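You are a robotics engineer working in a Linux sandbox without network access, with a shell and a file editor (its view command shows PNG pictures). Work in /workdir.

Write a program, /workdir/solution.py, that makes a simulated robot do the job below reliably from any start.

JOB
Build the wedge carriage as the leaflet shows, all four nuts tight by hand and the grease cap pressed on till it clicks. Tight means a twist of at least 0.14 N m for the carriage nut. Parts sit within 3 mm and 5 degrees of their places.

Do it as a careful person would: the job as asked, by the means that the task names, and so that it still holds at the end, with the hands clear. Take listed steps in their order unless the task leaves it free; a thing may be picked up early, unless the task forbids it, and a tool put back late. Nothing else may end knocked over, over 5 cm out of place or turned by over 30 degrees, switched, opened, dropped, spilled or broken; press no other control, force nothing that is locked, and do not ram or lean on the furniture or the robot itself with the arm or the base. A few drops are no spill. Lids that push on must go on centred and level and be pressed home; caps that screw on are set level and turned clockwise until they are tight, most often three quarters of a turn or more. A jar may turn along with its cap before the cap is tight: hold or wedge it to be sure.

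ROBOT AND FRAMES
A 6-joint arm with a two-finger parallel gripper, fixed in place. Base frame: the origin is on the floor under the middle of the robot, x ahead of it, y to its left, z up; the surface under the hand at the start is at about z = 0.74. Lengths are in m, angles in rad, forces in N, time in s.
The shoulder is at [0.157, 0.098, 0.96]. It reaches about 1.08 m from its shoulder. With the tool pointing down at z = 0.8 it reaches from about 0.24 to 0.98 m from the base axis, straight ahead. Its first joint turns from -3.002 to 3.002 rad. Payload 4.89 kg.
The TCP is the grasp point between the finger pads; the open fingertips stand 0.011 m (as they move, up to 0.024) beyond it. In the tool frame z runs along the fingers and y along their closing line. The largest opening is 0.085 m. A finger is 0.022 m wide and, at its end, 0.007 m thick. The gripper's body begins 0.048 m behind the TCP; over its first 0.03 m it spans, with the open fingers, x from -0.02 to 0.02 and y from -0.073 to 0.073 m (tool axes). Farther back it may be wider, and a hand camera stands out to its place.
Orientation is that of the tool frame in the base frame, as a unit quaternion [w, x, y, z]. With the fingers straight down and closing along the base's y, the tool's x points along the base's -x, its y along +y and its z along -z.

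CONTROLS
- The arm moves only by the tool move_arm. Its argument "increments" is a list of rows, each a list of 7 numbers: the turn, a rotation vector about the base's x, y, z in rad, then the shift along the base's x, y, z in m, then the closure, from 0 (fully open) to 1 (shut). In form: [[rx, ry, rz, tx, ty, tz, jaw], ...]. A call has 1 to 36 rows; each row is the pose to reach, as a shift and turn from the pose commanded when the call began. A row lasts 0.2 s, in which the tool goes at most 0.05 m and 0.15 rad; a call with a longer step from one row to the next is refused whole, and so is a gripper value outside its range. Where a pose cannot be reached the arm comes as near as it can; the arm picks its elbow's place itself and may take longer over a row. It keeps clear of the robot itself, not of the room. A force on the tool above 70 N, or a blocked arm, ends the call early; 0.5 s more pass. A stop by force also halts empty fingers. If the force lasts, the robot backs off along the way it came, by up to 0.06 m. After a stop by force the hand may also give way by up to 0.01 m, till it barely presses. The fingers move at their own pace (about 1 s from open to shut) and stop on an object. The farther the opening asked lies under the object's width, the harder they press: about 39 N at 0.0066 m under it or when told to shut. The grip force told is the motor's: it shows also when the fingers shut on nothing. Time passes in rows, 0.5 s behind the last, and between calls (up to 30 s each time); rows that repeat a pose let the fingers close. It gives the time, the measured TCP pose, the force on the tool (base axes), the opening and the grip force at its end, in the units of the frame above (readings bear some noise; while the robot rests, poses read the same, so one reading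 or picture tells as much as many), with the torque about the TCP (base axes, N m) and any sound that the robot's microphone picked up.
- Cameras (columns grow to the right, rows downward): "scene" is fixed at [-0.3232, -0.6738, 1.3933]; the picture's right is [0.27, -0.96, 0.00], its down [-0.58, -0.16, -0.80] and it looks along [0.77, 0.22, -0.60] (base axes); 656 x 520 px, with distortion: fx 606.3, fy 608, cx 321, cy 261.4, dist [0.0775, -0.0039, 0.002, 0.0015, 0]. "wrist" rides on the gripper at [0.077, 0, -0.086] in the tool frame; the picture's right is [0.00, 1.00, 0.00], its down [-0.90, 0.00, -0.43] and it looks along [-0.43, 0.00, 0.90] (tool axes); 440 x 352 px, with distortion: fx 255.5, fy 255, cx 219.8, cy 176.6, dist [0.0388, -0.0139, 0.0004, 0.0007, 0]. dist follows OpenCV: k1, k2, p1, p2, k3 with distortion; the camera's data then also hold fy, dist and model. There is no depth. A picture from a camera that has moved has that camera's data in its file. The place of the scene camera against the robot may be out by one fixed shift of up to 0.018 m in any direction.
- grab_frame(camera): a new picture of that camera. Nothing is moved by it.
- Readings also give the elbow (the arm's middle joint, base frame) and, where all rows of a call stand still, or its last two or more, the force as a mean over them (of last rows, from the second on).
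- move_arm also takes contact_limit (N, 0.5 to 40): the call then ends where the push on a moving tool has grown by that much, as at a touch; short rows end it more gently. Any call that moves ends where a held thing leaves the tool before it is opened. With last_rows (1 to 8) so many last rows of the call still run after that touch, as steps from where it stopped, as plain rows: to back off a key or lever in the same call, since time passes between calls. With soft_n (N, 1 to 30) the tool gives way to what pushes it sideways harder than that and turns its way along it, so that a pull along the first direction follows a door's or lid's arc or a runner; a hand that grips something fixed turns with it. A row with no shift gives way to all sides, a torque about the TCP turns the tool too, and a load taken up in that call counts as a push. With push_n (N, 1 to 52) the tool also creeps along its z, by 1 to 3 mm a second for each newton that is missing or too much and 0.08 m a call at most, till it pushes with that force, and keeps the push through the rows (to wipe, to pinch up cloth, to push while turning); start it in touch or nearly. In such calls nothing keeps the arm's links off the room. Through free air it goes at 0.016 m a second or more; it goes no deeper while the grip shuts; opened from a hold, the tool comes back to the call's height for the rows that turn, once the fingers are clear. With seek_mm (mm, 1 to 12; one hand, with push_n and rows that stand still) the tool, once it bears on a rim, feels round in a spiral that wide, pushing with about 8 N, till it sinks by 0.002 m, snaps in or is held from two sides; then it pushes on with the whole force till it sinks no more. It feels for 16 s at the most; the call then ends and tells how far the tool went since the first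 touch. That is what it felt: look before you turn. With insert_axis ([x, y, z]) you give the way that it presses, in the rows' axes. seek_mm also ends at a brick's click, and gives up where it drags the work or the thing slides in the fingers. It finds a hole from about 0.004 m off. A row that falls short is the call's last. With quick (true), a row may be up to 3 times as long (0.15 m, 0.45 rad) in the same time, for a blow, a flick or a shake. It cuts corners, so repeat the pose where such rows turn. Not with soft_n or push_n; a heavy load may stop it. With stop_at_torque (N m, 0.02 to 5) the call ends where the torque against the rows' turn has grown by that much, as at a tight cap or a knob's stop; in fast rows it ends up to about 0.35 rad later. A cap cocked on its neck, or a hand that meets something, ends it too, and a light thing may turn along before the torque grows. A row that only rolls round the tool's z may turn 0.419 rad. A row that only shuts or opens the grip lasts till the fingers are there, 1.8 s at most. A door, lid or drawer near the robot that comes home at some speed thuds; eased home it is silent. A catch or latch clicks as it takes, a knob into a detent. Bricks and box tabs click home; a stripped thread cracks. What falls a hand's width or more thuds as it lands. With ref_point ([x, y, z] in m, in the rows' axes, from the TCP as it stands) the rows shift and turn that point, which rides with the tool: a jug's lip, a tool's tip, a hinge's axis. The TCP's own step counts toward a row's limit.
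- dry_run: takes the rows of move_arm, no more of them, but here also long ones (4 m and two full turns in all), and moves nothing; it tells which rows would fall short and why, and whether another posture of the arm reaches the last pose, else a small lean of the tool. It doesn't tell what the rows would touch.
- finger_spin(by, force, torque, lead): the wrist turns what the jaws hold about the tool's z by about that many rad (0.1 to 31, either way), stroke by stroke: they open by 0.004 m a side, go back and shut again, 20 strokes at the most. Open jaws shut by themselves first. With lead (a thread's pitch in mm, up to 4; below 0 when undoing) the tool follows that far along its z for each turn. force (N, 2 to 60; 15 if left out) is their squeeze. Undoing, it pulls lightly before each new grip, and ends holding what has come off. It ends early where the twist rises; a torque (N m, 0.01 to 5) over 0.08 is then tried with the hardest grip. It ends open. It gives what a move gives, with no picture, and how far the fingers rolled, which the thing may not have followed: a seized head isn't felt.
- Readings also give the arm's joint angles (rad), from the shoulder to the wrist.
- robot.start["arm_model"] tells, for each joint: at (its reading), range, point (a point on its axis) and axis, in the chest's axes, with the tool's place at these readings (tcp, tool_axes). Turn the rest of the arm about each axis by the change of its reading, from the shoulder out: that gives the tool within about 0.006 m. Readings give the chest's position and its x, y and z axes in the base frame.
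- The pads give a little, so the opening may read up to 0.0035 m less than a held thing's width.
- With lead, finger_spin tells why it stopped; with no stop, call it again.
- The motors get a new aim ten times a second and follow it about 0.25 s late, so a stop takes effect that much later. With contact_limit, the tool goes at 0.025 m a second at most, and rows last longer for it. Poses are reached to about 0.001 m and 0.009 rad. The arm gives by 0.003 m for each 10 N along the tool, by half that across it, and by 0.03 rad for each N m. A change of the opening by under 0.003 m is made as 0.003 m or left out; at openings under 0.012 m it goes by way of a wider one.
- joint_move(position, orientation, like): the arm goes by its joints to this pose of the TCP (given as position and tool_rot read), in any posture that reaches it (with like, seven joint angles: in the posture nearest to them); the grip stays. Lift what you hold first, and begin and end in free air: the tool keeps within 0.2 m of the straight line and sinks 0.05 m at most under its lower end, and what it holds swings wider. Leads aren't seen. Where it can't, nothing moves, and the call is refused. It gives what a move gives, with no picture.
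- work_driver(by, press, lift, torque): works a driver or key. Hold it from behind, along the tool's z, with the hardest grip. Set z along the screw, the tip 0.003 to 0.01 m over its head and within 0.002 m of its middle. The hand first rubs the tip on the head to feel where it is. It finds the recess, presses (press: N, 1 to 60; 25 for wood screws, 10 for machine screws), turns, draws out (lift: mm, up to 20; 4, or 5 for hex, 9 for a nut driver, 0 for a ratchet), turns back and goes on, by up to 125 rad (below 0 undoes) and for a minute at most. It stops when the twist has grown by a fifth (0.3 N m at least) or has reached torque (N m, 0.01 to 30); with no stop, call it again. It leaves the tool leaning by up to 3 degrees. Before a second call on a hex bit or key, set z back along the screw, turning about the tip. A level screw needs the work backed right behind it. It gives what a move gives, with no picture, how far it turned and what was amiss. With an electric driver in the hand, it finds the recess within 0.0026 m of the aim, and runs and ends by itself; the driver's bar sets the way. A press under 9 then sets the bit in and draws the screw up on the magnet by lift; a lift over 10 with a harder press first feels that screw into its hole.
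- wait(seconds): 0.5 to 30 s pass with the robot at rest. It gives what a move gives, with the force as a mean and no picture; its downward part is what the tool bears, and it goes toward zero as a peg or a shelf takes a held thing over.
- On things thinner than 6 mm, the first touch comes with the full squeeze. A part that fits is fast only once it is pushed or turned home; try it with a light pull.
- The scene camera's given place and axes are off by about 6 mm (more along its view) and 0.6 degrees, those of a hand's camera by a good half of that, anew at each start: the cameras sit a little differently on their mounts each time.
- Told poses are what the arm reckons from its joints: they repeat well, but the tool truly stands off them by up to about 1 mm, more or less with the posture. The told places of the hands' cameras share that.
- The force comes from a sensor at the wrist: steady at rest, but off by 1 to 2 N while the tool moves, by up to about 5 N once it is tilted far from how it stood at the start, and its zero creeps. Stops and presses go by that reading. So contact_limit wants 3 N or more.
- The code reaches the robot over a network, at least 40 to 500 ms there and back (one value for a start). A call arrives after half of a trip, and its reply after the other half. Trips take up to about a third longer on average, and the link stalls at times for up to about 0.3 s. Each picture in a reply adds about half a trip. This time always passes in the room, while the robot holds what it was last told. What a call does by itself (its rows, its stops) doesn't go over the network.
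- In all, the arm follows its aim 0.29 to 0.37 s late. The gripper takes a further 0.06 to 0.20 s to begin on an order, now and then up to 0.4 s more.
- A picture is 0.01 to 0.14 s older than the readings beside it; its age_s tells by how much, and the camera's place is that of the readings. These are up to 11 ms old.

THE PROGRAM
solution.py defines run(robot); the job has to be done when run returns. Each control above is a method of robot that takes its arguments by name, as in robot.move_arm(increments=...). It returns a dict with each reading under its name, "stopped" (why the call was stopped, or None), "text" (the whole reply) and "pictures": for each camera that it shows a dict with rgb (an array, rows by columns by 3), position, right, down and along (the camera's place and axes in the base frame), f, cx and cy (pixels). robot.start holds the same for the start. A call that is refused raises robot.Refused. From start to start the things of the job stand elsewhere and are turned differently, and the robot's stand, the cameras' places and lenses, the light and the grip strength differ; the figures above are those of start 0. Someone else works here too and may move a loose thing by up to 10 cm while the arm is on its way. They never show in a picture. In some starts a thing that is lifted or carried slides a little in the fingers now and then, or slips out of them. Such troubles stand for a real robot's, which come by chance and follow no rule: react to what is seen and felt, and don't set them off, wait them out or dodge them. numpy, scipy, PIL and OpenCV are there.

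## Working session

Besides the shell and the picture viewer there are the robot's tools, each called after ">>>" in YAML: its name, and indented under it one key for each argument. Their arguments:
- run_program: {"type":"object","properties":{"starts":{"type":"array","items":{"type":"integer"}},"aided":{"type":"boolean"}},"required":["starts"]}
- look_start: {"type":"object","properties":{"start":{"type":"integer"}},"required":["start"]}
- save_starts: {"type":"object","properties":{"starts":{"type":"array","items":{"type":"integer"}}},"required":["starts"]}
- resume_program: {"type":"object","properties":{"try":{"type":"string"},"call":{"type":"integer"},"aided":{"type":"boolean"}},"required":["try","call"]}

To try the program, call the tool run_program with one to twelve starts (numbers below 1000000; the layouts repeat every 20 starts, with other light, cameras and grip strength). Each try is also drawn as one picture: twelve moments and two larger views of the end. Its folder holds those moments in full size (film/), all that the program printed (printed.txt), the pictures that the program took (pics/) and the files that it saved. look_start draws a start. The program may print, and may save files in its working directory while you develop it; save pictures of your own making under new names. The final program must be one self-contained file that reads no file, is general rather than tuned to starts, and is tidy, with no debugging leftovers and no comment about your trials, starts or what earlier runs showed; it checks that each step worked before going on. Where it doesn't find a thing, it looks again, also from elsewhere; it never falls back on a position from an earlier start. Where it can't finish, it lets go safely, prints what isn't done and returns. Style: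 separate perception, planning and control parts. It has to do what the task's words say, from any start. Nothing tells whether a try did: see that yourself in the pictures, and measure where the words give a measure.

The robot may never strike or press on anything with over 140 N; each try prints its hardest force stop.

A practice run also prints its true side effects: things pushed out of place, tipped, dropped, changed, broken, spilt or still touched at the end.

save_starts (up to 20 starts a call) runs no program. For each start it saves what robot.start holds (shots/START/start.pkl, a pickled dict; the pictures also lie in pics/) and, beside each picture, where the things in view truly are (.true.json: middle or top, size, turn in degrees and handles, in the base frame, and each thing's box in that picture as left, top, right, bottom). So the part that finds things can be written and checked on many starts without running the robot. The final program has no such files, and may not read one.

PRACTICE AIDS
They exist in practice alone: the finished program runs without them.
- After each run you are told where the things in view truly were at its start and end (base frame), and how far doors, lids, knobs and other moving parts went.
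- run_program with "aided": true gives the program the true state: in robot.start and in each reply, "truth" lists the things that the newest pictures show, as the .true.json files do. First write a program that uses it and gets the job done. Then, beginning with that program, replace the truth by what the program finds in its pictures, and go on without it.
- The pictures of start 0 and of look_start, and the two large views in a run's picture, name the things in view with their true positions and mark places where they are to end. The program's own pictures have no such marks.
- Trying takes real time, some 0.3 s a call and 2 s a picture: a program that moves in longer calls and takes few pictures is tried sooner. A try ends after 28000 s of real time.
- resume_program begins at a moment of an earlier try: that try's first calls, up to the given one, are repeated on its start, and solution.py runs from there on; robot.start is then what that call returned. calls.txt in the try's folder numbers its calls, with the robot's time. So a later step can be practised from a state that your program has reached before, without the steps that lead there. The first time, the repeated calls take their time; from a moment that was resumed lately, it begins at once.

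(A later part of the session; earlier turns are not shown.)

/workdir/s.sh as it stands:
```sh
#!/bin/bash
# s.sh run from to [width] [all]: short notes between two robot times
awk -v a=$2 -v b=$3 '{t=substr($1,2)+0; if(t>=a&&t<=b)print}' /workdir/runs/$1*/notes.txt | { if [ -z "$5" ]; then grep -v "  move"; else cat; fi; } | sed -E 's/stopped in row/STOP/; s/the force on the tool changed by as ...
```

>>> run_program:
  starts: [322,323,324,326,328,333,334]
  aided: true

```text
start 322: the program ran to its end; ended at 2532 s after 1193 calls; force stops 0; side effects: none; picture: runs/024_start322/film.png
truly, at the start (base frame, m): carriage plate middle [0.455, -0.441, 0.769], turned -137.0 degrees; wear pad middle [0.692, -0.294, 0.746], turned 143.0 degrees; dowel pin middle [0.291, -0.387, 0.754], turned 2.0 degrees; brass shim middle [0.285, -0.66, 0.763], turned -45.0 degrees; spacer bar middle [0.527, -0.226, 0.749], turned 42.0 degrees; keeper bar middle [0.637, -0.121, 0.745], turned -138.0 degrees; thick washer middle [0.268, -0.524, 0.764], turned -135.0 degrees; thick washer middle [0.228, -0.564, 0.764], turned -135.0 degrees; wear pad middle [0.686, -0.413, 0.746], turned 139.0 degrees; dowel pin middle [0.55, -0.577, 0.754], turned 124.0 degrees; brass shim middle [0.323, -0.698, 0.763], turned -45.0 degrees; spacer bar middle [0.583, -0.172, 0.749], turned -134.0 degrees; keeper bar middle [0.817, -0.119, 0.745], turned 31.0 degrees; thick washer middle [0.189, -0.603, 0.764], turned -135.0 degrees; thick washer middle [0.149, -0.643, 0.764], turned -135.0 degrees; flanged bush middle [0.446, -0.664, 0.751], turned 31.0 degrees
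truly, at the end (base frame, m): carriage plate middle [0.455, -0.441, 0.769], turned -137.0 degrees; wear pad middle [0.491, -0.374, 0.757], turned 43.0 degrees; brass shim middle [0.518, -0.35, 0.757], turned 43.0 degrees; spacer bar middle [0.518, -0.35, 0.766], turned -137.0 degrees; keeper bar middle [0.365, -0.49, 0.78], turned -138.0 degrees; thick washer middle [0.485, -0.314, 0.787], turned -113.0 degrees; thick washer middle [0.55, -0.385, 0.787], turned -92.0 degrees; wear pad middle [0.385, -0.472, 0.757], turned -138.0 degrees; brass shim middle [0.358, -0.496, 0.757], turned 42.0 degrees; spacer bar middle [0.358, -0.496, 0.766], turned -137.0 degrees; keeper bar middle [0.512, -0.356, 0.78], turned 43.0 degrees; thick washer middle [0.361, -0.491, 0.787], turned -95.0 degrees; thick washer middle [0.484, -0.465, 0.758], turned -105.0 degrees; flanged bush middle [0.506, -0.497, 0.752], turned 97.0 degrees; carriage nut middle [0.216, -0.407, 0.745], turned 17.0 degrees; carriage nut middle [0.156, -0.463, 0.745], turned -45.0 degrees
FAILED 12 washer

start 323: the program ran to its end; ended at 2883 s after 1198 calls; force stops 0; side effects: wc bush on the floor; picture: runs/024_start323/film.png
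truly, at the start (base frame, m): carriage plate middle [0.476, -0.34, 0.769], turned 46.0 degrees; wear pad middle [0.835, -0.157, 0.746], turned 54.0 degrees; dowel pin middle [0.187, -0.686, 0.754], turned -27.0 degrees; brass shim middle [0.307, -0.582, 0.763], turned -42.0 degrees; spacer bar middle [0.341, -0.195, 0.749], turned 145.0 degrees; keeper bar middle [0.618, -0.017, 0.745], turned -133.0 degrees; thick washer middle [0.283, -0.447, 0.764], turned -132.0 degrees; thick washer middle [0.245, -0.489, 0.764], turned -132.0 degrees; wear pad middle [0.666, -0.154, 0.746], turned -30.0 degrees; dowel pin middle [0.115, -0.614, 0.754], turned -132.0 degrees; brass shim middle [0.347, -0.618, 0.763], turned -42.0 degrees; spacer bar middle [0.722, 0.04, 0.749], turned -75.0 degrees; keeper bar middle [0.546, -0.082, 0.745], turned -111.0 degrees; thick washer middle [0.208, -0.531, 0.764], turned -132.0 degrees; thick washer middle [0.171, -0.573, 0.764], turned -132.0 degrees; flanged bush middle [0.134, -0.394, 0.751], turned 10.0 degrees
truly, at the end (base frame, m): carriage plate middle [0.476, -0.341, 0.769], turned 46.0 degrees; wear pad middle [0.544, -0.306, 0.757], turned 46.0 degrees; dowel pin middle [0.569, -0.28, 0.758], turned 176.0 degrees; brass shim middle [0.419, -0.436, 0.757], turned -134.0 degrees; spacer bar middle [0.341, -0.195, 0.749], turned 145.0 degrees; keeper bar middle [0.618, -0.017, 0.745], turned -133.0 degrees; thick washer middle [0.283, -0.448, 0.764], turned -132.0 degrees; thick washer middle [0.246, -0.489, 0.764], turned -132.0 degrees; wear pad middle [0.444, -0.41, 0.757], turned -134.0 degrees; dowel pin middle [0.419, -0.436, 0.758], turned 147.0 degrees; brass shim middle [0.515, -0.389, 0.757], turned 18.0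 degrees; spacer bar middle [0.722, 0.04, 0.749], turned -75.0 degrees; keeper bar middle [0.546, -0.082, 0.745], turned -111.0 degrees; thick washer middle [0.209, -0.531, 0.764], turned -132.0 degrees; thick washer middle [0.171, -0.573, 0.764], turned -132.0 degrees; carriage nut middle [0.248, -0.305, 0.745], turned -54.0 degrees
FAILED 5 brass shim
FAILED 18 flanged bush

start 324: the program ran to its end; ended at 2861 s after 1205 calls; force stops 0; side effects: none; picture: runs/024_start324/film.png
truly, at the start (base frame, m): carriage plate middle [0.47, -0.363, 0.769], turned 136.0 degrees; wear pad middle [0.704, -0.242, 0.746], turned 148.0 degrees; dowel pin middle [0.33, -0.421, 0.754], turned -132.0 degrees; brass shim middle [0.32, -0.624, 0.763], turned -45.0 degrees; spacer bar middle [0.558, -0.217, 0.749], turned -129.0 degrees; keeper bar middle [0.591, -0.132, 0.745], turned 25.0 degrees; thick washer middle [0.303, -0.489, 0.764], turned -135.0 degrees; thick washer middle [0.264, -0.528, 0.764], turned -135.0 degrees; wear pad middle [0.826, -0.317, 0.746], turned 42.0 degrees; dowel pin middle [0.306, -0.373, 0.754], turned -48.0 degrees; brass shim middle [0.358, -0.663, 0.763], turned -45.0 degrees; spacer bar middle [0.741, -0.034, 0.749], turned -173.0 degrees; keeper bar middle [0.839, -0.166, 0.745], turned 93.0 degrees; thick washer middle [0.224, -0.568, 0.764], turned -135.0 degrees; thick washer middle [0.184, -0.607, 0.764], turned -135.0 degrees; flanged bush middle [0.407, -0.733, 0.751], turned 107.0 degrees
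truly, at the end (base frame, m): carriage plate middle [0.47, -0.363, 0.769], turned 136.0 degrees; wear pad middle [0.435, -0.295, 0.757], turned 136.0 degrees; dowel pin middle [0.41, -0.27, 0.758], turned -100.0 degrees; brass shim middle [0.565, -0.42, 0.757], turned -44.0 degrees; keeper bar middle [0.591, -0.132, 0.745], turned 25.0 degrees; thick washer middle [0.303, -0.489, 0.764], turned -135.0 degrees; thick washer middle [0.264, -0.528, 0.764], turned -135.0 degrees; wear pad middle [0.539, -0.395, 0.757], turned 136.0 degrees; dowel pin middle [0.565, -0.42, 0.758], turned 35.0 degrees; brass shim middle [0.45, -0.335, 0.757], turned 143.0 degrees; spacer bar middle [0.741, -0.034, 0.749], turned -173.0 degrees; keeper bar middle [0.839, -0.166, 0.745], turned 93.0 degrees; thick washer middle [0.224, -0.568, 0.764], turned -135.0 degrees; thick washer middle [0.184, -0.607, 0.764], turned -135.0 degrees; flanged bush middle [0.418, -0.417, 0.752], turned -58.0 degrees; carriage nut middle [0.284, -0.397, 0.745], turned -140.0 degrees
FAILED 5 brass shim
FAILED 19 grease cap

start 326: the program ran to its end; ended at 3349 s after 1555 calls; force stops 0; side effects: none; picture: runs/024_start326/film.png
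truly, at the start (base frame, m): carriage plate middle [0.466, -0.515, 0.769], turned -124.0 degrees; wear pad middle [0.634, -0.357, 0.746], turned -29.0 degrees; dowel pin middle [0.147, -0.797, 0.754], turned 39.0 degrees; brass shim middle [0.297, -0.738, 0.763], turned -44.0 degrees; spacer bar middle [0.638, -0.171, 0.749], turned -158.0 degrees; keeper bar middle [0.785, -0.131, 0.745], turned -163.0 degrees; thick washer middle [0.279, -0.603, 0.764], turned -134.0 degrees; thick washer middle [0.239, -0.643, 0.764], turned -134.0 degrees; wear pad middle [0.756, -0.458, 0.746], turned -36.0 degrees; dowel pin middle [0.346, -0.423, 0.754], turned 44.0 degrees; brass shim middle [0.336, -0.776, 0.763], turned -44.0 degrees; spacer bar middle [0.451, -0.249, 0.749], turned 146.0 degrees; keeper bar middle [0.561, -0.281, 0.745], turned -47.0 degrees; thick washer middle [0.2, -0.683, 0.764], turned -134.0 degrees; thick washer middle [0.161, -0.723, 0.764], turned -134.0 degrees; flanged bush middle [0.299, -0.388, 0.751], turned -16.0 degrees
truly, at the end (base frame, m): carriage plate middle [0.466, -0.515, 0.769], turned -124.0 degrees; wear pad middle [0.405, -0.561, 0.757], turned -124.0 degrees; keeper bar middle [0.501, -0.418, 0.78], turned 56.0 degrees; thick washer middle [0.24, -0.643, 0.764], turned -134.0 degrees; wear pad middle [0.486, -0.441, 0.757], turned 56.0 degrees; spacer bar middle [0.506, -0.412, 0.766], turned 56.0 degrees; keeper bar middle [0.39, -0.584, 0.78], turned -124.0 degrees; thick washer middle [0.2, -0.683, 0.764], turned -134.0 degrees; thick washer middle [0.418, -0.508, 0.758], turned -17.0 degrees; flanged bush middle [0.614, -0.496, 0.751], turned -137.0 degrees; carriage nut middle [0.132, -0.611, 0.748], turned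 -122.0 degrees; carriage nut middle [0.01, -0.652, 0.745], turned 76.0 degrees; grease cap middle [0.509, -0.587, 0.767], turned -83.0 degrees; leaflet middle [0.633, -0.781, 0.873], turned -120.0 degrees; carriage parts board middle [0.254, -0.696, 0.755], turned -134.0 degrees
FAILED 10 washer
FAILED 18 flanged bush

start 328: the program ran to its end; ended at 3185 s after 1217 calls; force stops 0; side effects: none; picture: runs/024_start328/film.png
truly, at the start (base frame, m): carriage plate middle [0.519, -0.559, 0.769], turned 121.0 degrees; wear pad middle [0.659, -0.451, 0.746], turned -132.0 degrees; dowel pin middle [0.506, -0.767, 0.754], turned 0.0 degrees; brass shim middle [0.32, -0.766, 0.763], turned -45.0 degrees; spacer bar middle [0.433, -0.355, 0.749], turned -65.0 degrees; keeper bar middle [0.825, -0.22, 0.745], turned -147.0 degrees; thick washer middle [0.303, -0.63, 0.764], turned -135.0 degrees; thick washer middle [0.264, -0.67, 0.764], turned -135.0 degrees; wear pad middle [0.877, -0.512, 0.746], turned 127.0 degrees; dowel pin middle [0.175, -0.598, 0.754], turned 145.0 degrees; brass shim middle [0.359, -0.804, 0.763], turned -45.0 degrees; spacer bar middle [0.555, -0.331, 0.749], turned -134.0 degrees; keeper bar middle [0.711, -0.236, 0.745], turned -123.0 degrees; thick washer middle [0.224, -0.709, 0.764], turned -135.0 degrees; thick washer middle [0.185, -0.749, 0.764], turned -135.0 degrees; flanged bush middle [0.38, -0.631, 0.756], turned 86.0 degrees
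truly, at the end (base frame, m): carriage plate middle [0.519, -0.559, 0.769], turned 121.0 degrees; wear pad middle [0.577, -0.608, 0.757], turned 121.0 degrees; dowel pin middle [0.596, -0.639, 0.758], turned 114.0 degrees; brass shim middle [0.595, -0.638, 0.757], turned -59.0 degrees; spacer bar middle [0.433, -0.355, 0.749], turned -65.0 degrees; keeper bar middle [0.825, -0.22, 0.745], turned -147.0 degrees; thick washer middle [0.303, -0.63, 0.764], turned -135.0 degrees; thick washer middle [0.263, -0.669, 0.764], turned -135.0 degrees; wear pad middle [0.503, -0.484, 0.757], turned 121.0 degrees; dowel pin middle [0.485, -0.453, 0.758], turned -101.0 degrees; brass shim middle [0.482, -0.56, 0.757], turned -59.0 degrees; spacer bar middle [0.555, -0.331, 0.749], turned -134.0 degrees; keeper bar middle [0.711, -0.236, 0.745], turned -123.0 degrees; thick washer middle [0.224, -0.709, 0.764], turned -135.0 degrees; thick washer middle [0.185, -0.749, 0.764], turned -135.0 degrees; flanged bush middle [0.352, -0.526, 0.751], turned -77.0 degrees
FAILED 5 brass shim
FAILED 18 flanged bush

start 333: the program ran to its end; ended at 5244 s after 2214 calls; force stops 0; side effects: none; picture: runs/024_start333/film.png
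truly, at the start (base frame, m): carriage plate middle [0.612, -0.42, 0.769], turned -135.0 degrees; wear pad middle [0.898, -0.217, 0.746], turned 152.0 degrees; dowel pin middle [0.74, -0.54, 0.754], turned -20.0 degrees; brass shim middle [0.474, -0.681, 0.763], turned -44.0 degrees; spacer bar middle [0.848, -0.398, 0.749], turned -35.0 degrees; keeper bar middle [0.763, -0.247, 0.745], turned -50.0 degrees; thick washer middle [0.455, -0.545, 0.764], turned -134.0 degrees; thick washer middle [0.416, -0.586, 0.764], turned -134.0 degrees; wear pad middle [0.954, -0.271, 0.746], turned -27.0 degrees; dowel pin middle [0.478, -0.829, 0.745], turned -106.0 degrees; brass shim middle [0.513, -0.718, 0.763], turned -44.0 degrees; spacer bar middle [0.665, -0.171, 0.749], turned 83.0 degrees; keeper bar middle [0.838, -0.084, 0.745], turned -175.0 degrees; thick washer middle [0.377, -0.626, 0.764], turned -134.0 degrees; thick washer middle [0.338, -0.666, 0.764], turned -134.0 degrees; flanged bush middle [0.382, -0.364, 0.751], turned -66.0 degrees
truly, at the end (base frame, m): carriage plate middle [0.612, -0.42, 0.769], turned -135.0 degrees; wear pad middle [0.543, -0.453, 0.757], turned -135.0 degrees; spacer bar middle [0.671, -0.326, 0.766], turned 45.0 degrees; keeper bar middle [0.523, -0.473, 0.78], turned -135.0 degrees; thick washer middle [0.551, -0.513, 0.787], turned 21.0 degrees; thick washer middle [0.484, -0.445, 0.787], turned 49.0 degrees; wear pad middle [0.645, -0.351, 0.757], turned 45.0 degrees; spacer bar middle [0.518, -0.479, 0.766], turned 45.0 degrees; keeper bar middle [0.665, -0.332, 0.78], turned 45.0 degrees; thick washer middle [0.705, -0.36, 0.787], turned 179.0 degrees; thick washer middle [0.637, -0.292, 0.787], turned -1.0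 degrees; carriage nut middle [0.637, -0.292, 0.795], turned -137.0 degrees; carriage nut middle [0.551, -0.513, 0.795], turned 97.0 degrees; carriage nut middle [0.704, -0.36, 0.795], turned -141.0 degrees; carriage nut middle [0.484, -0.444, 0.795], turned -137.0 degrees; grease cap middle [0.639, -0.499, 0.767], turned 83.0 degrees
FAILED 18 flanged bush

start 334: the program ran to its end; ended at 2195 s after 1026 calls; force stops 0; side effects: wc spacer0 on the floor; picture: runs/024_start334/film.png
truly, at the start (base frame, m): carriage plate middle [0.591, 0.002, 0.769], turned -103.0 degrees; wear pad middle [0.655, 0.364, 0.746], turned -132.0 degrees; dowel pin middle [0.714, -0.17, 0.754], turned 38.0 degrees; brass shim middle [0.618, -0.315, 0.763], turned 0.0 degrees; spacer bar middle [0.405, -0.059, 0.749], turned -167.0 degrees; keeper bar middle [0.448, 0.253, 0.745], turned -180.0 degrees; thick washer middle [0.51, -0.231, 0.764], turned -90.0 degrees; thick washer middle [0.51, -0.287, 0.764], turned -90.0 degrees; wear pad middle [0.634, 0.252, 0.746], turned 99.0 degrees; dowel pin middle [0.413, -0.461, 0.754], turned 129.0 degrees; brass shim middle [0.672, -0.315, 0.763], turned 0.0 degrees; spacer bar middle [0.528, 0.255, 0.749], turned 5.0 degrees; keeper bar middle [0.577, 0.46, 0.745], turned 91.0 degrees; thick washer middle [0.51, -0.343, 0.764], turned -90.0 degrees; thick washer middle [0.51, -0.399, 0.764], turned -90.0 degrees; flanged bush middle [0.574, -0.45, 0.756], turned 172.0 degrees
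truly, at the end (base frame, m): carriage plate middle [0.591, 0.002, 0.769], turned -103.0 degrees; wear pad middle [0.583, 0.077, 0.757], turned 77.0 degrees; dowel pin middle [0.543, -0.098, 0.758], turned -46.0 degrees; brass shim middle [0.543, -0.098, 0.757], turned 77.0 degrees; keeper bar middle [0.448, 0.253, 0.745], turned -180.0 degrees; thick washer middle [0.51, -0.231, 0.764], turned -90.0 degrees; thick washer middle [0.51, -0.287, 0.764], turned -90.0 degrees; wear pad middle [0.551, -0.063, 0.757], turned 77.0 degrees; dowel pin middle [0.591, 0.113, 0.758], turned 157.0 degrees; brass shim middle [0.591, 0.113, 0.757], turned 77.0 degrees; spacer bar middle [0.59, 0.113, 0.766], turned -102.0 degrees; keeper bar middle [0.577, 0.46, 0.745], turned 91.0 degrees; thick washer middle [0.51, -0.343, 0.764], turned -90.0 degrees; thick washer middle [0.51, -0.399, 0.764], turned -90.0 degrees; flanged bush middle [0.664, -0.015, 0.752], turned 93.0 degrees; carriage nut middle [0.446, -0.187, 0.748], turned 178.0 degrees
FAILED 7 spacer bar
```

```bash
cd /workdir; cat > sm.py <<'E'
import sys,glob,re
for d in sorted(glob.glob('runs/'+sys.argv[1]+'*')):
    out=[]; cur=None
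    for l in open(d+'/notes.txt'):
        m=re.match(r'\[(\d+)s p(\d+)\] SLOT (\d+) (\w+)',l)
        if m:
            if cur: cur['t1']=int(m[1]); out.append(cur)
            cur=dict(n=m[3],t0=int(m[1]),drops=0,slips=0,sb=0,re='',fail='')
        elif cur:
            m=re.match(r'\[(\d+)s',l)
            if m: cur['t1']=int(m[1])
            if ' DROP ' in l: cur['drops']+=1
            elif 'SETBACK' in l and 'slipped' in l: cur['slips']+=1
            elif 'SETBACK' in l: cur['sb']+=1
            elif 'rearrange' in l and not l.strip().endswith('None'): cur['re']+='d' if 'dragging' in l else 'r'
            elif 'FAILED' in l: cur['fail']='FAIL'
    if cur: out.append(cur)
    print(d[5:],' '.join(f"{c['n']}@{c['t0']}:{'D'*c['drops']}{'S'*(c['slips']-c['drops'])}{c['re']}{'!%d'%c['sb'] if c['sb'] else ''}{c['fail']}" for c in out if c['sb'] or c['re'] or c['fail'] or c['slips']>c['drops'] or c['t1']-c['t0']>260), '| drops',sum(c['drops'] for c in out),'slots',len(out),'end',out[-1]['t1'] if out else 0)
E
python sm.py 024; cat > q.sh <<'E'
#!/bin/bash
# q.sh run from to lines [width]
./s.sh $1 $2 $3 400 | grep -v "plate \[\|slide\|closed\| entering.*False\|down \S* \[" | sed -E 's/(wear|brass|grease|flanged) //; s/ (bar|pin)//; s/0\.([0-9]{3})[0-9]/.\1/g; s/the fingers/fingers/; s/ skims.*//' | head -$4 | cut -c1-${5:-170}
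E
chmod +x q.sh
```

```text
024_start322 1@250:Ddr 2@444:Dr 3@608:Dr 5@873:Dr 6@1010:Dd 7@1126:Dr 8@1294:Dr 9@1436:Dd 10@1556:D!1 11@1709:D!1 12@1819:!12FAIL 18@2036:DDrrr 19@2346:DDr | drops 16 slots 15 end 2532
024_start323 2@354:Drr 3@579:Dr 5@855:Dd!10FAIL 18@1845:DDFAIL 19@2560:DDrrrr | drops 10 slots 8 end 2883
024_start324 1@275:Dr 5@713:DSSSSSS!5FAIL 18@1269:DDSrrdrr!3 19@1988:D!10FAIL | drops 9 slots 8 end 2861
024_start326 2@361:Dr 3@530:Drr 4@740:DSrd!3 6@1144:Dr 7@1312:Sr 8@1458:Dd 9@1586:Dr 10@1729:Drrddddrrrdrdr!11FAIL 18@2340:DDr!8FAIL | drops 14 slots 13 end 3349
024_start328 0@159:Dd 1@312:Dd 2@459:Drr 3@674:Dr 5@959:DSSdd!9FAIL 18@1556:DDrrrrrrrrr!10FAIL 19@3049:Dd!1 | drops 9 slots 8 end 3184
024_start333 0@152:DSd 1@319:DSrr 2@566:Drrrdrrrdrrdr!1 3@1187:Dr 4@1436:Dr!1 5@1570:DS 7@1786:Dr 10@2169:Ddr 11@2327:Dr 12@2461:Ddr 13@2611:DSdr!1 15@3080:Dr 16@3370:D!1 17@3649:DS 18@3983:DSrdd!8FAIL | drops 20 slots 20 end 5244
024_start334 2@364:Drr 3@581:Drr 7@1166:!1FAIL 18@1836:Dr 19@2017:Drr | drops 9 slots 10 end 2195
```

```bash
cd /workdir; ls; wc -l src/*; cat build.sh; cat x3.py; cat q.sh
```

```text
__pycache__
build.sh
dev.py
exp.py
final.py
k.py
main.py
meas.py
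mont.py
n.sh
off.py
pics
q.sh
res.py
resume.txt
runs
s.sh
shots
sm.py
solution.py
src
src_v1
src_v2
start0
tmp
truth.pkl
x1.py
x2.py
x3.py
x4.py
x5.py
   382 src/a_parts.py
   465 src/b_see.py
   315 src/c_find.py
   441 src/d_plan.py
   125 src/e_arm.py
   462 src/f_job.py
    97 src/z_dev.py
  2287 total
#!/bin/bash
cd /workdir; cat src/[a-z]_*.py > main.py
cat src/[a-y]_*.py | grep -v '#dev$' > final.py
if [ "$1" = dev ]; then cp main.py solution.py; fi
if [ "$1" = final ]; then cp final.py solution.py; fi
python -m pyflakes final.py 2>/dev/null; python -c "import main, final"


# ---- drop test harness
DROPS = {PAD: 1, DOWEL: 1, SHIM: 1, SPACER: 1, KEEPER: 1, WASHER: 0.6, NUT: 0.8, BUSH: 1.5, CAP: 1.5}
NUTS = 4


class Lost(Exception):
    pass


class DropJob(Job):
    def line_up(self, slot, offset):
        arm = self.arm
        left = self.drops.setdefault(slot, int(DROPS[slot.kind] + self.rng.random()))
        seat = fitting(slot, arm.held, self.layout)
        if left and seat is not None:
            self.drops[slot] -= 1
            goal = raised(shifted(seat, (slot.mouth - slot.seat + 5 * MM) * UP), arm.opening, arm.held)
            poses = route(arm.aim, goal, arm.opening, self.obstacles(), arm.held)
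            cut = int(self.rng.integers(1, len(poses)))
            arm.follow(poses[:cut])
            for _ in range(10):
                lean = self.rng.uniform(-1, 1, 3) * (0.9, 0.9, 0) * (self.rng.random() < 0.5)
                tilted = raised(make_pose(arm.aim[:3, 3], turn(lean) @ arm.aim[:3, :3]), arm.opening, arm.held)
                if np.linalg.norm(lean) < 1 and room(self.obstacles(), tilted, 0.05, arm.held) > 0.008:
                    self.travel(tilted)
                    break
            step = (poses[min(cut, len(poses) - 1)] - poses[cut - 1])[:3, 3] * (1, 1, 0)
            rows = [shifted(arm.aim, k * step * 0.6) for k in (1, 2, 3)]
            if min(room(self.obstacles(), row, 0.05, arm.held) for row in rows) < 0.005:
                rows = [arm.aim]
            part, arm.held = arm.held, None
            arm.opening = min(arm.width + 0.03, 0.085)
            arm.follow(rows)
            note("DROP", slot.kind.name, brief([part.at(arm.pose)]))
            self.scans = 0
            raise Slip(part.at(arm.pose))
        return super().line_up(slot, offset)

    def search(self, slot, place, guess=None):
        self.scans += not guess
        if self.scans > 14:
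            raise Lost()
        return super().search(slot, place, guess)

    def build(self):
        self.drops, self.scans = {}, 0
        self.rng = np.random.default_rng(int(self.arm.robot.start["pictures"]["wrist"]["rgb"].sum()) if self.arm.robot.start["time"] < 1 else 1)
        if not self.layout.bench:
            self.persist(self.prepare, tries=3)
        skipped = []
        while [slot for slot in self.layout.empty() if slot not in skipped]:
            slot = [slot for slot in self.layout.empty() if slot not in skipped][0]
            n = SLOTS.index(slot)
            self.scans = 0
            note(f"SLOT {n} {slot.kind.name} real {time.time() - DEV['t0']:.0f} cpu {time.process_time():.0f}")
            pickle.dump(freeze(self), open(f"state{n}.pkl", "wb"))
            try:
                done = self.persist(self.fill, slot, tries=12)
            except Lost:
                done = False
            if not done:
                note("FAILED", n, slot.kind.name)
                print("FAILED", n, slot.kind.name)
                self.trail, self.tried, self.layout.shunned = None, [], []
                skipped += [slot] if slot.kind in (DOWEL, NUT, BUSH, CAP) else SLOTS[n:18]


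def run(robot):
    import builtins
    globals()['print'] = lambda *a, **k: builtins.print(*a, **k) if k or a[0] == 'FAILED' else None
    job = DropJob(robot)
    restore(job)
    job.build()
    job.persist(job.retire, tries=3)
#!/bin/bash
# q.sh run from to lines [width]
./s.sh $1 $2 $3 400 | grep -v "plate \[\|slide\|closed\| entering.*False\|down \S* \[" | sed -E 's/(wear|brass|grease|flanged) //; s/ (bar|pin)//; s/0\.([0-9]{3})[0-9]/.\1/g; s/the fingers/fingers/; s/ skims.*//' | head -$4 | cut -c1-${5:-170}
```

```bash
cd /workdir; cat src/f_job.py
```

```text
# ======================================================================================
# The job
# ======================================================================================

HIGH_Z, SURVEY_Z = BENCH_Z + 0.3, BENCH_Z + 0.21
SQUEEZE = 7 * MM
SURE = 2.0              # the worth of the part that the robot is working with
PRESS_FORCE, NUT_TORQUE, NUT_LEAD = 50, 0.25, 1.5
SEARCH = np.array([(0, 0), (0, 0), (0.7, 0), (-0.7, 0), (0, 0.7), (0, -0.7),
                   (1, 1), (-1, -1), (1, -1), (-1, 1), (0, 1.8), (0, -1.8)]) * MM


class Job:
    def __init__(self, robot):
        self.arm = Arm(robot)
        self.layout = Layout()
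        self.reference = None       # the held part as the camera last showed it
        self.trail = None           # where the part in work was, if the robot has lost track of it
        self.tried = []             # the places from which a part was to be taken for the slot in work

    # ---- moving and looking -----------------------------------------------------------

    def obstacles(self):
        return Obstacles(self.layout.solids())

    def travel(self, goal):
        arm = self.arm
        stopped = arm.follow(route(arm.aim, goal, arm.opening, self.obstacles(), arm.held))
        if not stopped and not arm.is_at(goal):
            stopped = arm.go(goal)
        if stopped:
            raise Setback(f"the arm was stopped on its way: {stopped}")

    def rise(self):
        arm = self.arm
        arm.go(raised(arm.aim, arm.opening, arm.held), 0.015)

    def look_from(self, poses):
        pictures = []
        for pose in poses:
            if not self.arm.held:
                self.arm.opening = FULL_OPENING
            with contextlib.suppress(Short):
                self.travel(pose)
            picture = self.arm.look()
            pictures.append(picture.without([self.arm.held.at(picture.tool).corners] if self.arm.held else []))
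        return pictures

    def look_at(self, place, distance, turns=(-1.2, 0, 1.2)):
        views = views_of(place, turns, distance, self.obstacles())
        if views and posture(self.arm.aim).roll < 0:
            views.reverse()
        return self.look_from(views)

    def clear_views(self, poses):
        obstacles = self.obstacles()
        return [pose for pose in poses if room(obstacles, pose, FULL_OPENING) > 0.02]

    # ---- getting to know the bench ----------------------------------------------------

    def find_plate(self):
        """Looks down from high up, to one side and the other, till the plate shows."""
        self.arm.go(shifted(self.arm.aim, UP * max(0.0, HIGH_Z - self.arm.aim[2, 3])))
        first = outward(self.arm.aim[:3, 3])
        toward = -np.sign(first + 0.6)
        for distance, step in itertools.product((0.5, 0.7), (0, 1, 2, -1, 3, -2, 4)):
            direction = first + 0.4 * toward * step
            pictures = self.look_from([make_pose(polar(distance, direction, HIGH_Z), tool_axes(direction))])
            self.layout.plate = Sight(pictures, polar(distance, direction, 0), 0.45, 0.0015).plate()
            if self.layout.plate:
                return
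        raise Setback("the carriage plate wasn't found")

    def find_leaflet(self):
        """It stands tall, so it is looked for from over its top."""
        layout, pictures = self.layout, []
        direction = outward(layout.plate.middle)
        for distance, spread, turned, least in ((0.8, 0.4, 1.57, 0.5), (0.66, -0.7, 0.0, 0.4), (0.8, 0.9, -1.57, 0.25)):
            pictures += self.look_from(filter(reachable, sweep(distance, direction, spread, HIGH_Z, turned)))
            layout.leaflet = likest([Sight(pictures, polar(0.8, direction, 0), 0.6, 0.0015).leaflet(), layout.leaflet])
            if layout.leaflet and layout.leaflet.worth > least:
                return
        raise Setback("the leaflet wasn't found")

    def calibrate(self):
        plate = self.layout.plate
        pictures = self.look_from(self.clear_views(calibration_views(plate)))
        mount, pose, match = fit_mount(plate.pose, pictures)
        note("calibrated", len(pictures), mount[:3, 3], pose[:3, 3], bearing(pose[:, 0]) / DEG, round(match, 2))  #dev
        if match < 0.6:
            raise Setback("the pictures of the plate don't agree")
        self.arm.mount, plate.pose = mount, flat_pose(*pose[:2, 3], BENCH_Z, bearing(pose[:, 0]))

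    def gauge(self):
        """Touches the plate, so that heights on it are known as the arm reads them."""
        arm, plate = self.arm, self.layout.plate
        tool = make_pose(carry(plate.pose, (0, 0, PLATE_TOP + finger_reach(0))), tool_axes(outward(plate.middle)))
        arm.opening = 0.0
        self.travel(shifted(tool, 0.06 * UP))
        if arm.feel(shifted(tool, 6 * MM * UP), 5, 5 * MM) or not arm.feel(shifted(tool, -4 * MM * UP)):
            raise Setback("the plate's top isn't at the height that the pictures show")
        plate.pose[2, 3] += (arm.pose - tool)[2, 3]
        note("gauged", plate.pose[2, 3])  #dev
        self.rise()

    def survey(self, other_way=False):
        direction, turned = outward(self.layout.plate.middle), -1.57 if other_way else 1.57
        poses = sweep(0.55, direction, 1.1, SURVEY_Z, turned)
        for pose in sweep(0.8, direction, -0.9, SURVEY_Z, -turned):
            poses += self.clear_views([pose, shifted(pose, (HIGH_Z - SURVEY_Z) * UP)])[:1]
        pictures = self.look_from(self.clear_views(poses))
        Sight(pictures, polar(0.55, direction, 0), 0.72, 0.0015).take_stock(self.layout)

    def check_plate(self, picture):
        """Whether the plate still is where it was; if not, it is found again."""
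        layout, plate = self.layout, self.layout.plate
        covers = [thing.corners for thing in layout.fitted + [self.arm.held.at(picture.tool)]]
        fit = fit_shape(PLATE.faces, plate.pose, [picture.without(covers)], (0.002, 0.002, 0, 0, 0, 0.01), (4, 2, 1.5))
        note("   plate", np.round(difference(fit.pose, plate.pose)[[0, 1, 5]] * 1000, 2), round(fit.match, 2), fit.points)  #dev
        if fit.points < 40 or fit.match > 0.4 and apart(fit.pose[:, 3], plate.pose[:, 3]) < 1.5 * MM:
            return True
        pictures = self.look_at(plate.middle, 0.19)
        found = Sight(pictures, plate.middle, 0.35, 0.0015).plate() or plate
        fit = fit_shape(PLATE.faces, found.pose, pictures, (0.004, 0.004, 0.001, 0, 0, 0.03))
        note("   plate again", np.round(difference(fit.pose, plate.pose)[[0, 1, 5]] * 1000, 2), round(fit.match, 2), fit.points)  #dev
        if fit.match < 0.4:
            raise Setback("the plate isn't where it was")
        plate.pose = flat_pose(*fit.pose[:2, 3], plate.pose[2, 3], bearing(fit.pose[:, 0]))
        return False

    # ---- finding a part ---------------------------------------------------------------

    def search(self, slot, place, guess=None):
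        """Parts for a slot that new pictures show: close round a guess, or else widely round a place."""
        kind, seat = slot.kind, self.layout.plate.pose @ slot.pose
        place = place if guess else np.r_[place[:2], BENCH_Z]
        distance, half, cell = (0.19, 0.22, 0.0012) if not guess else \
            (0.08, 0.11, 0.0007) if kind.is_bar else (0.06, 0.055, 0.0007)
        hints = [guess] if guess else []
        if apart(place, seat[:, 3]) < half / 2:
            hints += [Thing(kind, shifted(seat, height * UP)) for height in (0, slot.short)]
        found = Sight(self.look_at(place, distance), place, half, cell).find(kind, self.layout, hints)
        note("  search", kind.name, distance, brief(found), truth_of(kind, place, half))  #dev
        return [thing for thing in found[:3] if thing.worth > (0.55 if guess else 0.4)]

    def guesses(self, slot):
        """Whatever may be a loose part for this slot: what is known, then what more looking turns up."""
        kind, layout = slot.kind, self.layout
        if self.trail is not None:
            for place in search_places(layout, self.trail)[:6]:
                yield from self.search(slot, place)
        for surveys in range(3):
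            if surveys:
                self.survey(other_way=surveys == 1)
            for guess in layout.known(kind):
                layout.loose.remove(guess)
                yield guess
                yield from self.search(slot, guess.middle)
        for place in search_places(layout, layout.plate.middle):
            yield from self.search(slot, place)

    def locate(self, slot):
        """A loose part for this slot, seen from close by. A find that led nowhere is trusted less each time."""
        for guess in self.guesses(slot):
            for thing in self.search(slot, guess.middle, guess):
                if thing.worth - 0.04 * self.tries_at(thing) > 0.55:
                    thing.worth = SURE
                    self.layout.loose.append(thing)
                    self.trail, self.tried = None, self.tried + [thing.middle]
                    return thing
        self.tried = []
        raise Missing(f"no {slot.kind.name} was found")

    def tries_at(self, thing):
        return sum(apart(thing.middle, place) < 5 * MM for place in self.tried)

    # ---- taking it --------------------------------------------------------------------

    def close_on(self, thing, grasp):
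        """Puts the fingers round a part and shuts them; gives the part in the tool's frame."""
        arm = self.arm
        clear = grasp.before(thing.corners[:, 2].max() + 8 * MM - lowest(grasp.tool, grasp.opening))
        self.layout.shunned.append(grasp.tool)
        arm.opening = grasp.opening
        self.travel(raised(clear, grasp.opening))
        arm.grip(grasp.opening)
        if not arm.feel(clear, 6, 5 * MM):
            arm.feel(grasp.before(-3 * MM), 4) if grasp.skims else arm.feel(grasp.tool, 6, 3 * MM)
        note("  reached", np.round(difference(arm.pose, grasp.tool) * 1000, 1), arm.force, "skims", grasp.skims, "opening", grasp.opening)  #dev
        if (arm.pose - grasp.tool)[2, 3] > 2.5 * MM:
            raise Setback(f"the fingers met something beside the {thing.kind.name}")
        arm.grip(max(grasp.width - SQUEEZE, 0.0))
        held = thing.at(inverse(arm.pose))
        if thing.kind.is_bar and abs(held.pose[1, 1]) > 0.9:
            held.pose = squared(held.pose)
        held.pose[1, 3] -= held.middle[1]
        return held

    def pick(self, thing, grasp, square=False):
        arm = self.arm
        held = self.close_on(thing, grasp)
        sound = -4.5 * MM < arm.width - grasp.width < 2.5 * MM
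        note("  closed", arm.width, "of", grasp.width)  #dev
        if sound and square:
            picture = arm.look()
            self.reference = held_fit(held, picture)
            shift = image_shift(held, self.reference.pose, picture)
            sound = self.reference.match > 0.4 and shift < 5
            note("  picked", thing.kind.name, "w", arm.width, "at", np.round(thing.at(inverse(arm.pose)).middle * 1000, 2), "fit", np.round(difference(self.reference.pose, held.pose) * 1000, 1), round(self.reference.match, 2), self.reference.points, "shift", round(shift, 1))  #dev
        if not sound:
            arm.grip(grasp.opening)
            raise Setback(f"the {thing.kind.name} isn't between the fingers as it should be")
        self.layout.loose.remove(thing)
        arm.held = held
        self.rise()

    def check_slide(self, picture):
        """Whether the held part still sits as it did. A bar's new pose is taken over."""
        held, before = self.arm.held, Thing(self.arm.held.kind, self.reference.pose)
        fit = slid_fit(before, picture)
        shift = image_shift(before, fit.pose, picture)
        note("   slide", np.round(difference(fit.pose, before.pose) * 1000, 1), round(fit.match, 2), "shift", round(shift, 1))  #dev
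        if fit.match < 0.45 if held.kind.is_bar else fit.match > 0.6 and shift > 3:
            raise Setback(f"the {held.kind.name} has shifted in the fingers")
        if shift < 1.5 or not held.kind.is_bar:
            return True
        held.pose, self.reference = fit.pose @ inverse(before.pose) @ held.pose, fit
        return False

    def let_go(self):
        arm = self.arm
        arm.held = None
        arm.grip(arm.width + RELEASE)
        arm.go(shifted(arm.aim, -0.02 * arm.aim[:3, 2]), 0.01)
        self.rise()

    def set_down(self, landing):
        arm = self.arm
        self.layout.shunned.append(landing)
        self.travel(raised(landing, arm.opening, arm.held))
        if not arm.feel(shifted(landing, 12 * MM * UP), 5, 5 * MM):
            arm.feel(landing)
        note("  set down", np.round(difference(arm.pose, landing) * 1000, 1), arm.force, brief([arm.held.at(arm.pose)]))  #dev
        self.layout.loose.append(Thing(arm.held.kind, arm.pose @ arm.held.pose, SURE))
        self.let_go()

    def drag(self, thing, start, end):
        arm, stroke = self.arm, (end - start)[:3, 3]
        self.layout.shunned.append(start)
        arm.opening = 0.0
        self.travel(raised(start, 0.0))
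        arm.grip(0.0)
        if arm.feel(shifted(start, 6 * MM * UP), 5, 5 * MM) or not arm.feel(shifted(start, -5 * MM * UP), 4):
            raise Setback(f"the {thing.kind.name}'s top isn't where it seems to be")
        arm.follow([shifted(arm.aim, -UP * (16 if thing.kind.is_bar else 6) / STIFFNESS)] * 3)
        arm.go(shifted(arm.aim, stroke), 4 * MM, contact_limit=15)
        note("  dragged", np.round((arm.aim - start)[:3, 3] * 1000), "of", np.round(stroke * 1000), arm.force)  #dev
        thing.pose = shifted(thing.pose, (arm.aim - start)[:3, 3] * (1, 1, 0))
        self.rise()

    def put_right(self, thing):
        """Leaves a part that can't be taken squarely in a better place or attitude."""
        layout = self.layout
        drag_first = (thing.upright and thing.kind is not DOWEL) != (self.tries_at(thing) % 3 == 0)
        for plan_for in (dragging, regrasp) if drag_first else (regrasp, dragging):
            plan = plan_for(thing, layout)
            note("  rearrange", thing.kind.name, plan_for.__name__, plan and (describe(thing, *plan) if plan_for is regrasp else (plan[0][:3, 3], (plan[1] - plan[0])[:3, 3])))  #dev
            if plan and plan_for is dragging:
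                return self.drag(thing, *plan)
            if plan:
                self.pick(thing, plan[0])
                return self.set_down(plan[1])
        thing.worth, layout.shunned = 0.0, []
        raise Setback(f"the {thing.kind.name} can't be taken where it lies")

    def fetch(self, slot):
        """Takes a part for this slot squarely; if instead one is in a slot already, that slot is given."""
        layout = self.layout
        for _ in range(8):
            thing = self.locate(slot)
            for other in layout.empty(slot.kind):
                if slot.kind is not NUT and lies_in(thing, other, layout):
                    layout.loose.remove(thing)
                    return other
            grasp = square_grasp(thing, slot, layout)
            if grasp and slot.kind is NUT and on_stud(thing, layout):
                self.unscrew(thing, grasp)
            elif grasp and (self.tries_at(thing) < 4 or not dragging(thing, layout)):
                return self.pick(thing, grasp, square=True)
            else:
                self.put_right(thing)
        raise Setback(f"the {slot.kind.name} couldn't be put right")

    # ---- putting it in ----------------------------------------------------------------

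    def over_seat(self, slot):
        """How far the held part is over its seat."""
        return (self.arm.pose @ self.arm.held.pose - self.layout.plate.pose @ slot.pose)[2, 3]

    def line_up(self, slot, offset):
        """Brings the held part just over its mouth, and gives the tool's pose for its seat."""
        arm = self.arm
        for _ in range(4):
            seat = fitting(slot, arm.held, self.layout)
            if seat is None:
                break
            seat = shifted(seat, self.layout.plate.pose[:3, :2] @ offset)
            over = shifted(seat, (slot.mouth - slot.seat + 5 * MM) * UP)
            if np.linalg.norm(difference(over, arm.aim)[[0, 1, 3, 4, 5]] * (1, 1, 0.1, 0.1, 0.1)) > 6 * MM:
                self.travel(raised(over, arm.opening, arm.held))
            touched = arm.feel(over, 5, 5 * MM)
            picture = arm.look()
            if self.check_slide(picture) and self.check_plate(picture) and not touched:
                return seat
            arm.rise(6 * MM)
        raise Setback(f"the {slot.kind.name} couldn't be lined up")

    def insert(self, slot):
        arm, kind = self.arm, slot.kind
        inside = slot.mouth - slot.seat - 3 * MM
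        last = slot.short - (0 if kind in THIN else 2 * MM)
        for count, offset in enumerate(SEARCH if kind.is_bar else np.zeros((3, 2))):
            seat = self.line_up(slot, offset)
            goal = shifted(seat, last * UP)
            touched = arm.feel(shifted(seat, max(inside - MM, last) * UP), 4)
            note("   entering", np.round(offset * 1000, 1), touched, round(self.over_seat(slot) * 1000, 1), "inside", inside * 1000, arm.force)  #dev
            if kind is NUT and touched:
                return
            if touched and not kind.is_bar and self.over_seat(slot) > inside:
                arm.push(12, seek_mm=2 + count)
                note("   sought", round(self.over_seat(slot) * 1000, 1), np.round(difference(arm.pose, seat) * 1000, 1))  #dev
                goal[:2, 3] = arm.aim[:2, 3]
            if self.over_seat(slot) < inside and (not kind.is_bar or self.check_slide(arm.look())):
                for force in (6, 10):
                    if self.over_seat(slot) > slot.short + MM:
                        arm.feel(goal, force, 3 * MM)
                note("   down", round(self.over_seat(slot) * 1000, 1), arm.force)  #dev
                if self.over_seat(slot) < max(slot.short + 3 * MM, inside - 0.01):
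                    return
            arm.rise(inside + 0.011 - self.over_seat(slot))
        raise Setback(f"the {kind.name} didn't go in")

    def screw_on(self):
        arm = self.arm
        self.trail = arm.held.at(arm.pose).middle
        if not any(arm.spin(1, NUT_TORQUE, NUT_LEAD) for _ in range(5)):
            raise Setback("the nut didn't get tight")
        if arm.width < NUT.width + 5 * MM:
            raise Setback("the nut came off its stud")

    def unscrew(self, nut, grasp):
        """Takes a nut off its stud and leaves it on the bench."""
        arm = self.arm
        held = self.close_on(nut, grasp)
        for _ in range(4):
            arm.spin(-1, 3 * NUT_TORQUE, NUT_LEAD)
            if arm.width < NUT.width + 3 * MM:
                break
        else:
            raise Setback("the nut didn't come off")
        self.layout.loose.remove(nut)
        arm.grip(NUT.width - SQUEEZE)
        arm.held = held
        self.free_hand()

    def proud(self, slot):
        """How far the part under the fingertips stands over its seat."""
        top = self.layout.plate.pose[2, 3] + slot.seat + slot.kind.height
        return self.arm.pose[2, 3] - finger_reach(self.arm.width) - top

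    def seat(self, slot):
        """Feels whether the part is home, and presses a push fit there."""
        arm, kind = self.arm, slot.kind
        tool = pressing(slot, self.layout)
        if tool is None:
            raise Setback(f"the fingers can't get at the {kind.name}")
        arm.opening = kind.straddle
        self.travel(raised(tool, kind.straddle))
        arm.grip(kind.straddle)
        near = shifted(tool, (slot.short * (kind in PUSH_FITS) + 5 * MM) * UP)
        touched = arm.feel(near, 5, 5 * MM) or arm.feel(shifted(tool, -5 * MM * UP))
        note("   touch", touched, round(self.proud(slot) * 1000, 2), arm.force)  #dev
        if touched and kind in PUSH_FITS and self.proud(slot) < slot.mouth - slot.seat - 2 * MM:
            for force in (PRESS_FORCE, PRESS_FORCE + 2):
                arm.push(force)
                note("   pressed", round(self.proud(slot) * 1000, 2), arm.force)  #dev
                if self.proud(slot) < 0.8 * MM:
                    break
        if not touched or abs(self.proud(slot)) > 1.2 * MM:
            raise Setback(f"the {kind.name} isn't home")

    def fill(self, slot):
        layout = self.layout
        slot = self.fetch(slot) or slot
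        if self.arm.held:
            self.insert(slot)
            if slot.kind is NUT:
                self.screw_on()
            self.let_go()
        self.trail = carry(layout.plate.pose, slot.pose[:3, 3])
        self.seat(slot)
        layout.filled.append(slot)
        self.trail, self.tried, layout.shunned = None, [], []

    # ---- the whole of it --------------------------------------------------------------

    def free_hand(self):
        """Leaves the hand empty and up; what it holds goes on the bench."""
        arm = self.arm
        self.rise()
        if arm.held:
            spots = free_spots(self.layout, arm.held, arm.pose[:3, 3])
            landing = setting_down(arm.held, arm.width, tipping(arm.held, arm.width), spots,
                                   self.layout.round_about(None))
            if landing is None:
                raise Setback(f"there is no free place for the {arm.held.kind.name}")
            self.set_down(landing)

    def persist(self, step, *arguments, tries=20):
        """Tries a step again and again, each time with the hand free; tells whether it worked."""
        while tries > 0:
            try:
                self.free_hand()
                step(*arguments)
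                return True
            except (Setback, self.arm.robot.Refused, ValueError, cv2.error) as setback:
                print(setback)
                note("SETBACK", setback, "" if isinstance(setback, Setback) else traceback.format_exc())  #dev
                tries -= 10 if isinstance(setback, Missing) else 1
                if isinstance(setback, Slip):
                    self.trail = setback.part.middle
        return False

    def prepare(self):
        self.find_plate()
        self.find_leaflet()
        self.calibrate()
        self.gauge()
        self.survey()

    def retire(self):
        self.arm.go(raised(self.arm.aim, self.arm.opening, level=TRAVEL_Z + 0.06))

    def build(self):
        """Fills the slots in the leaflet's order, as far as it can."""
        going = self.layout.bench or self.persist(self.prepare, tries=3)
        while going and self.layout.empty():
            checkpoint(self)  #dev
            going = self.persist(self.fill, self.layout.empty()[0])


def run(robot):
    job = Job(robot)
    restore(job)  #dev
    try:
        job.build()
    finally:
        job.persist(job.retire, tries=3)
    left = [slot.kind.name for slot in job.layout.empty()]
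    print("Not done: " + ", ".join(left) if left else "The wedge carriage is built.")
```

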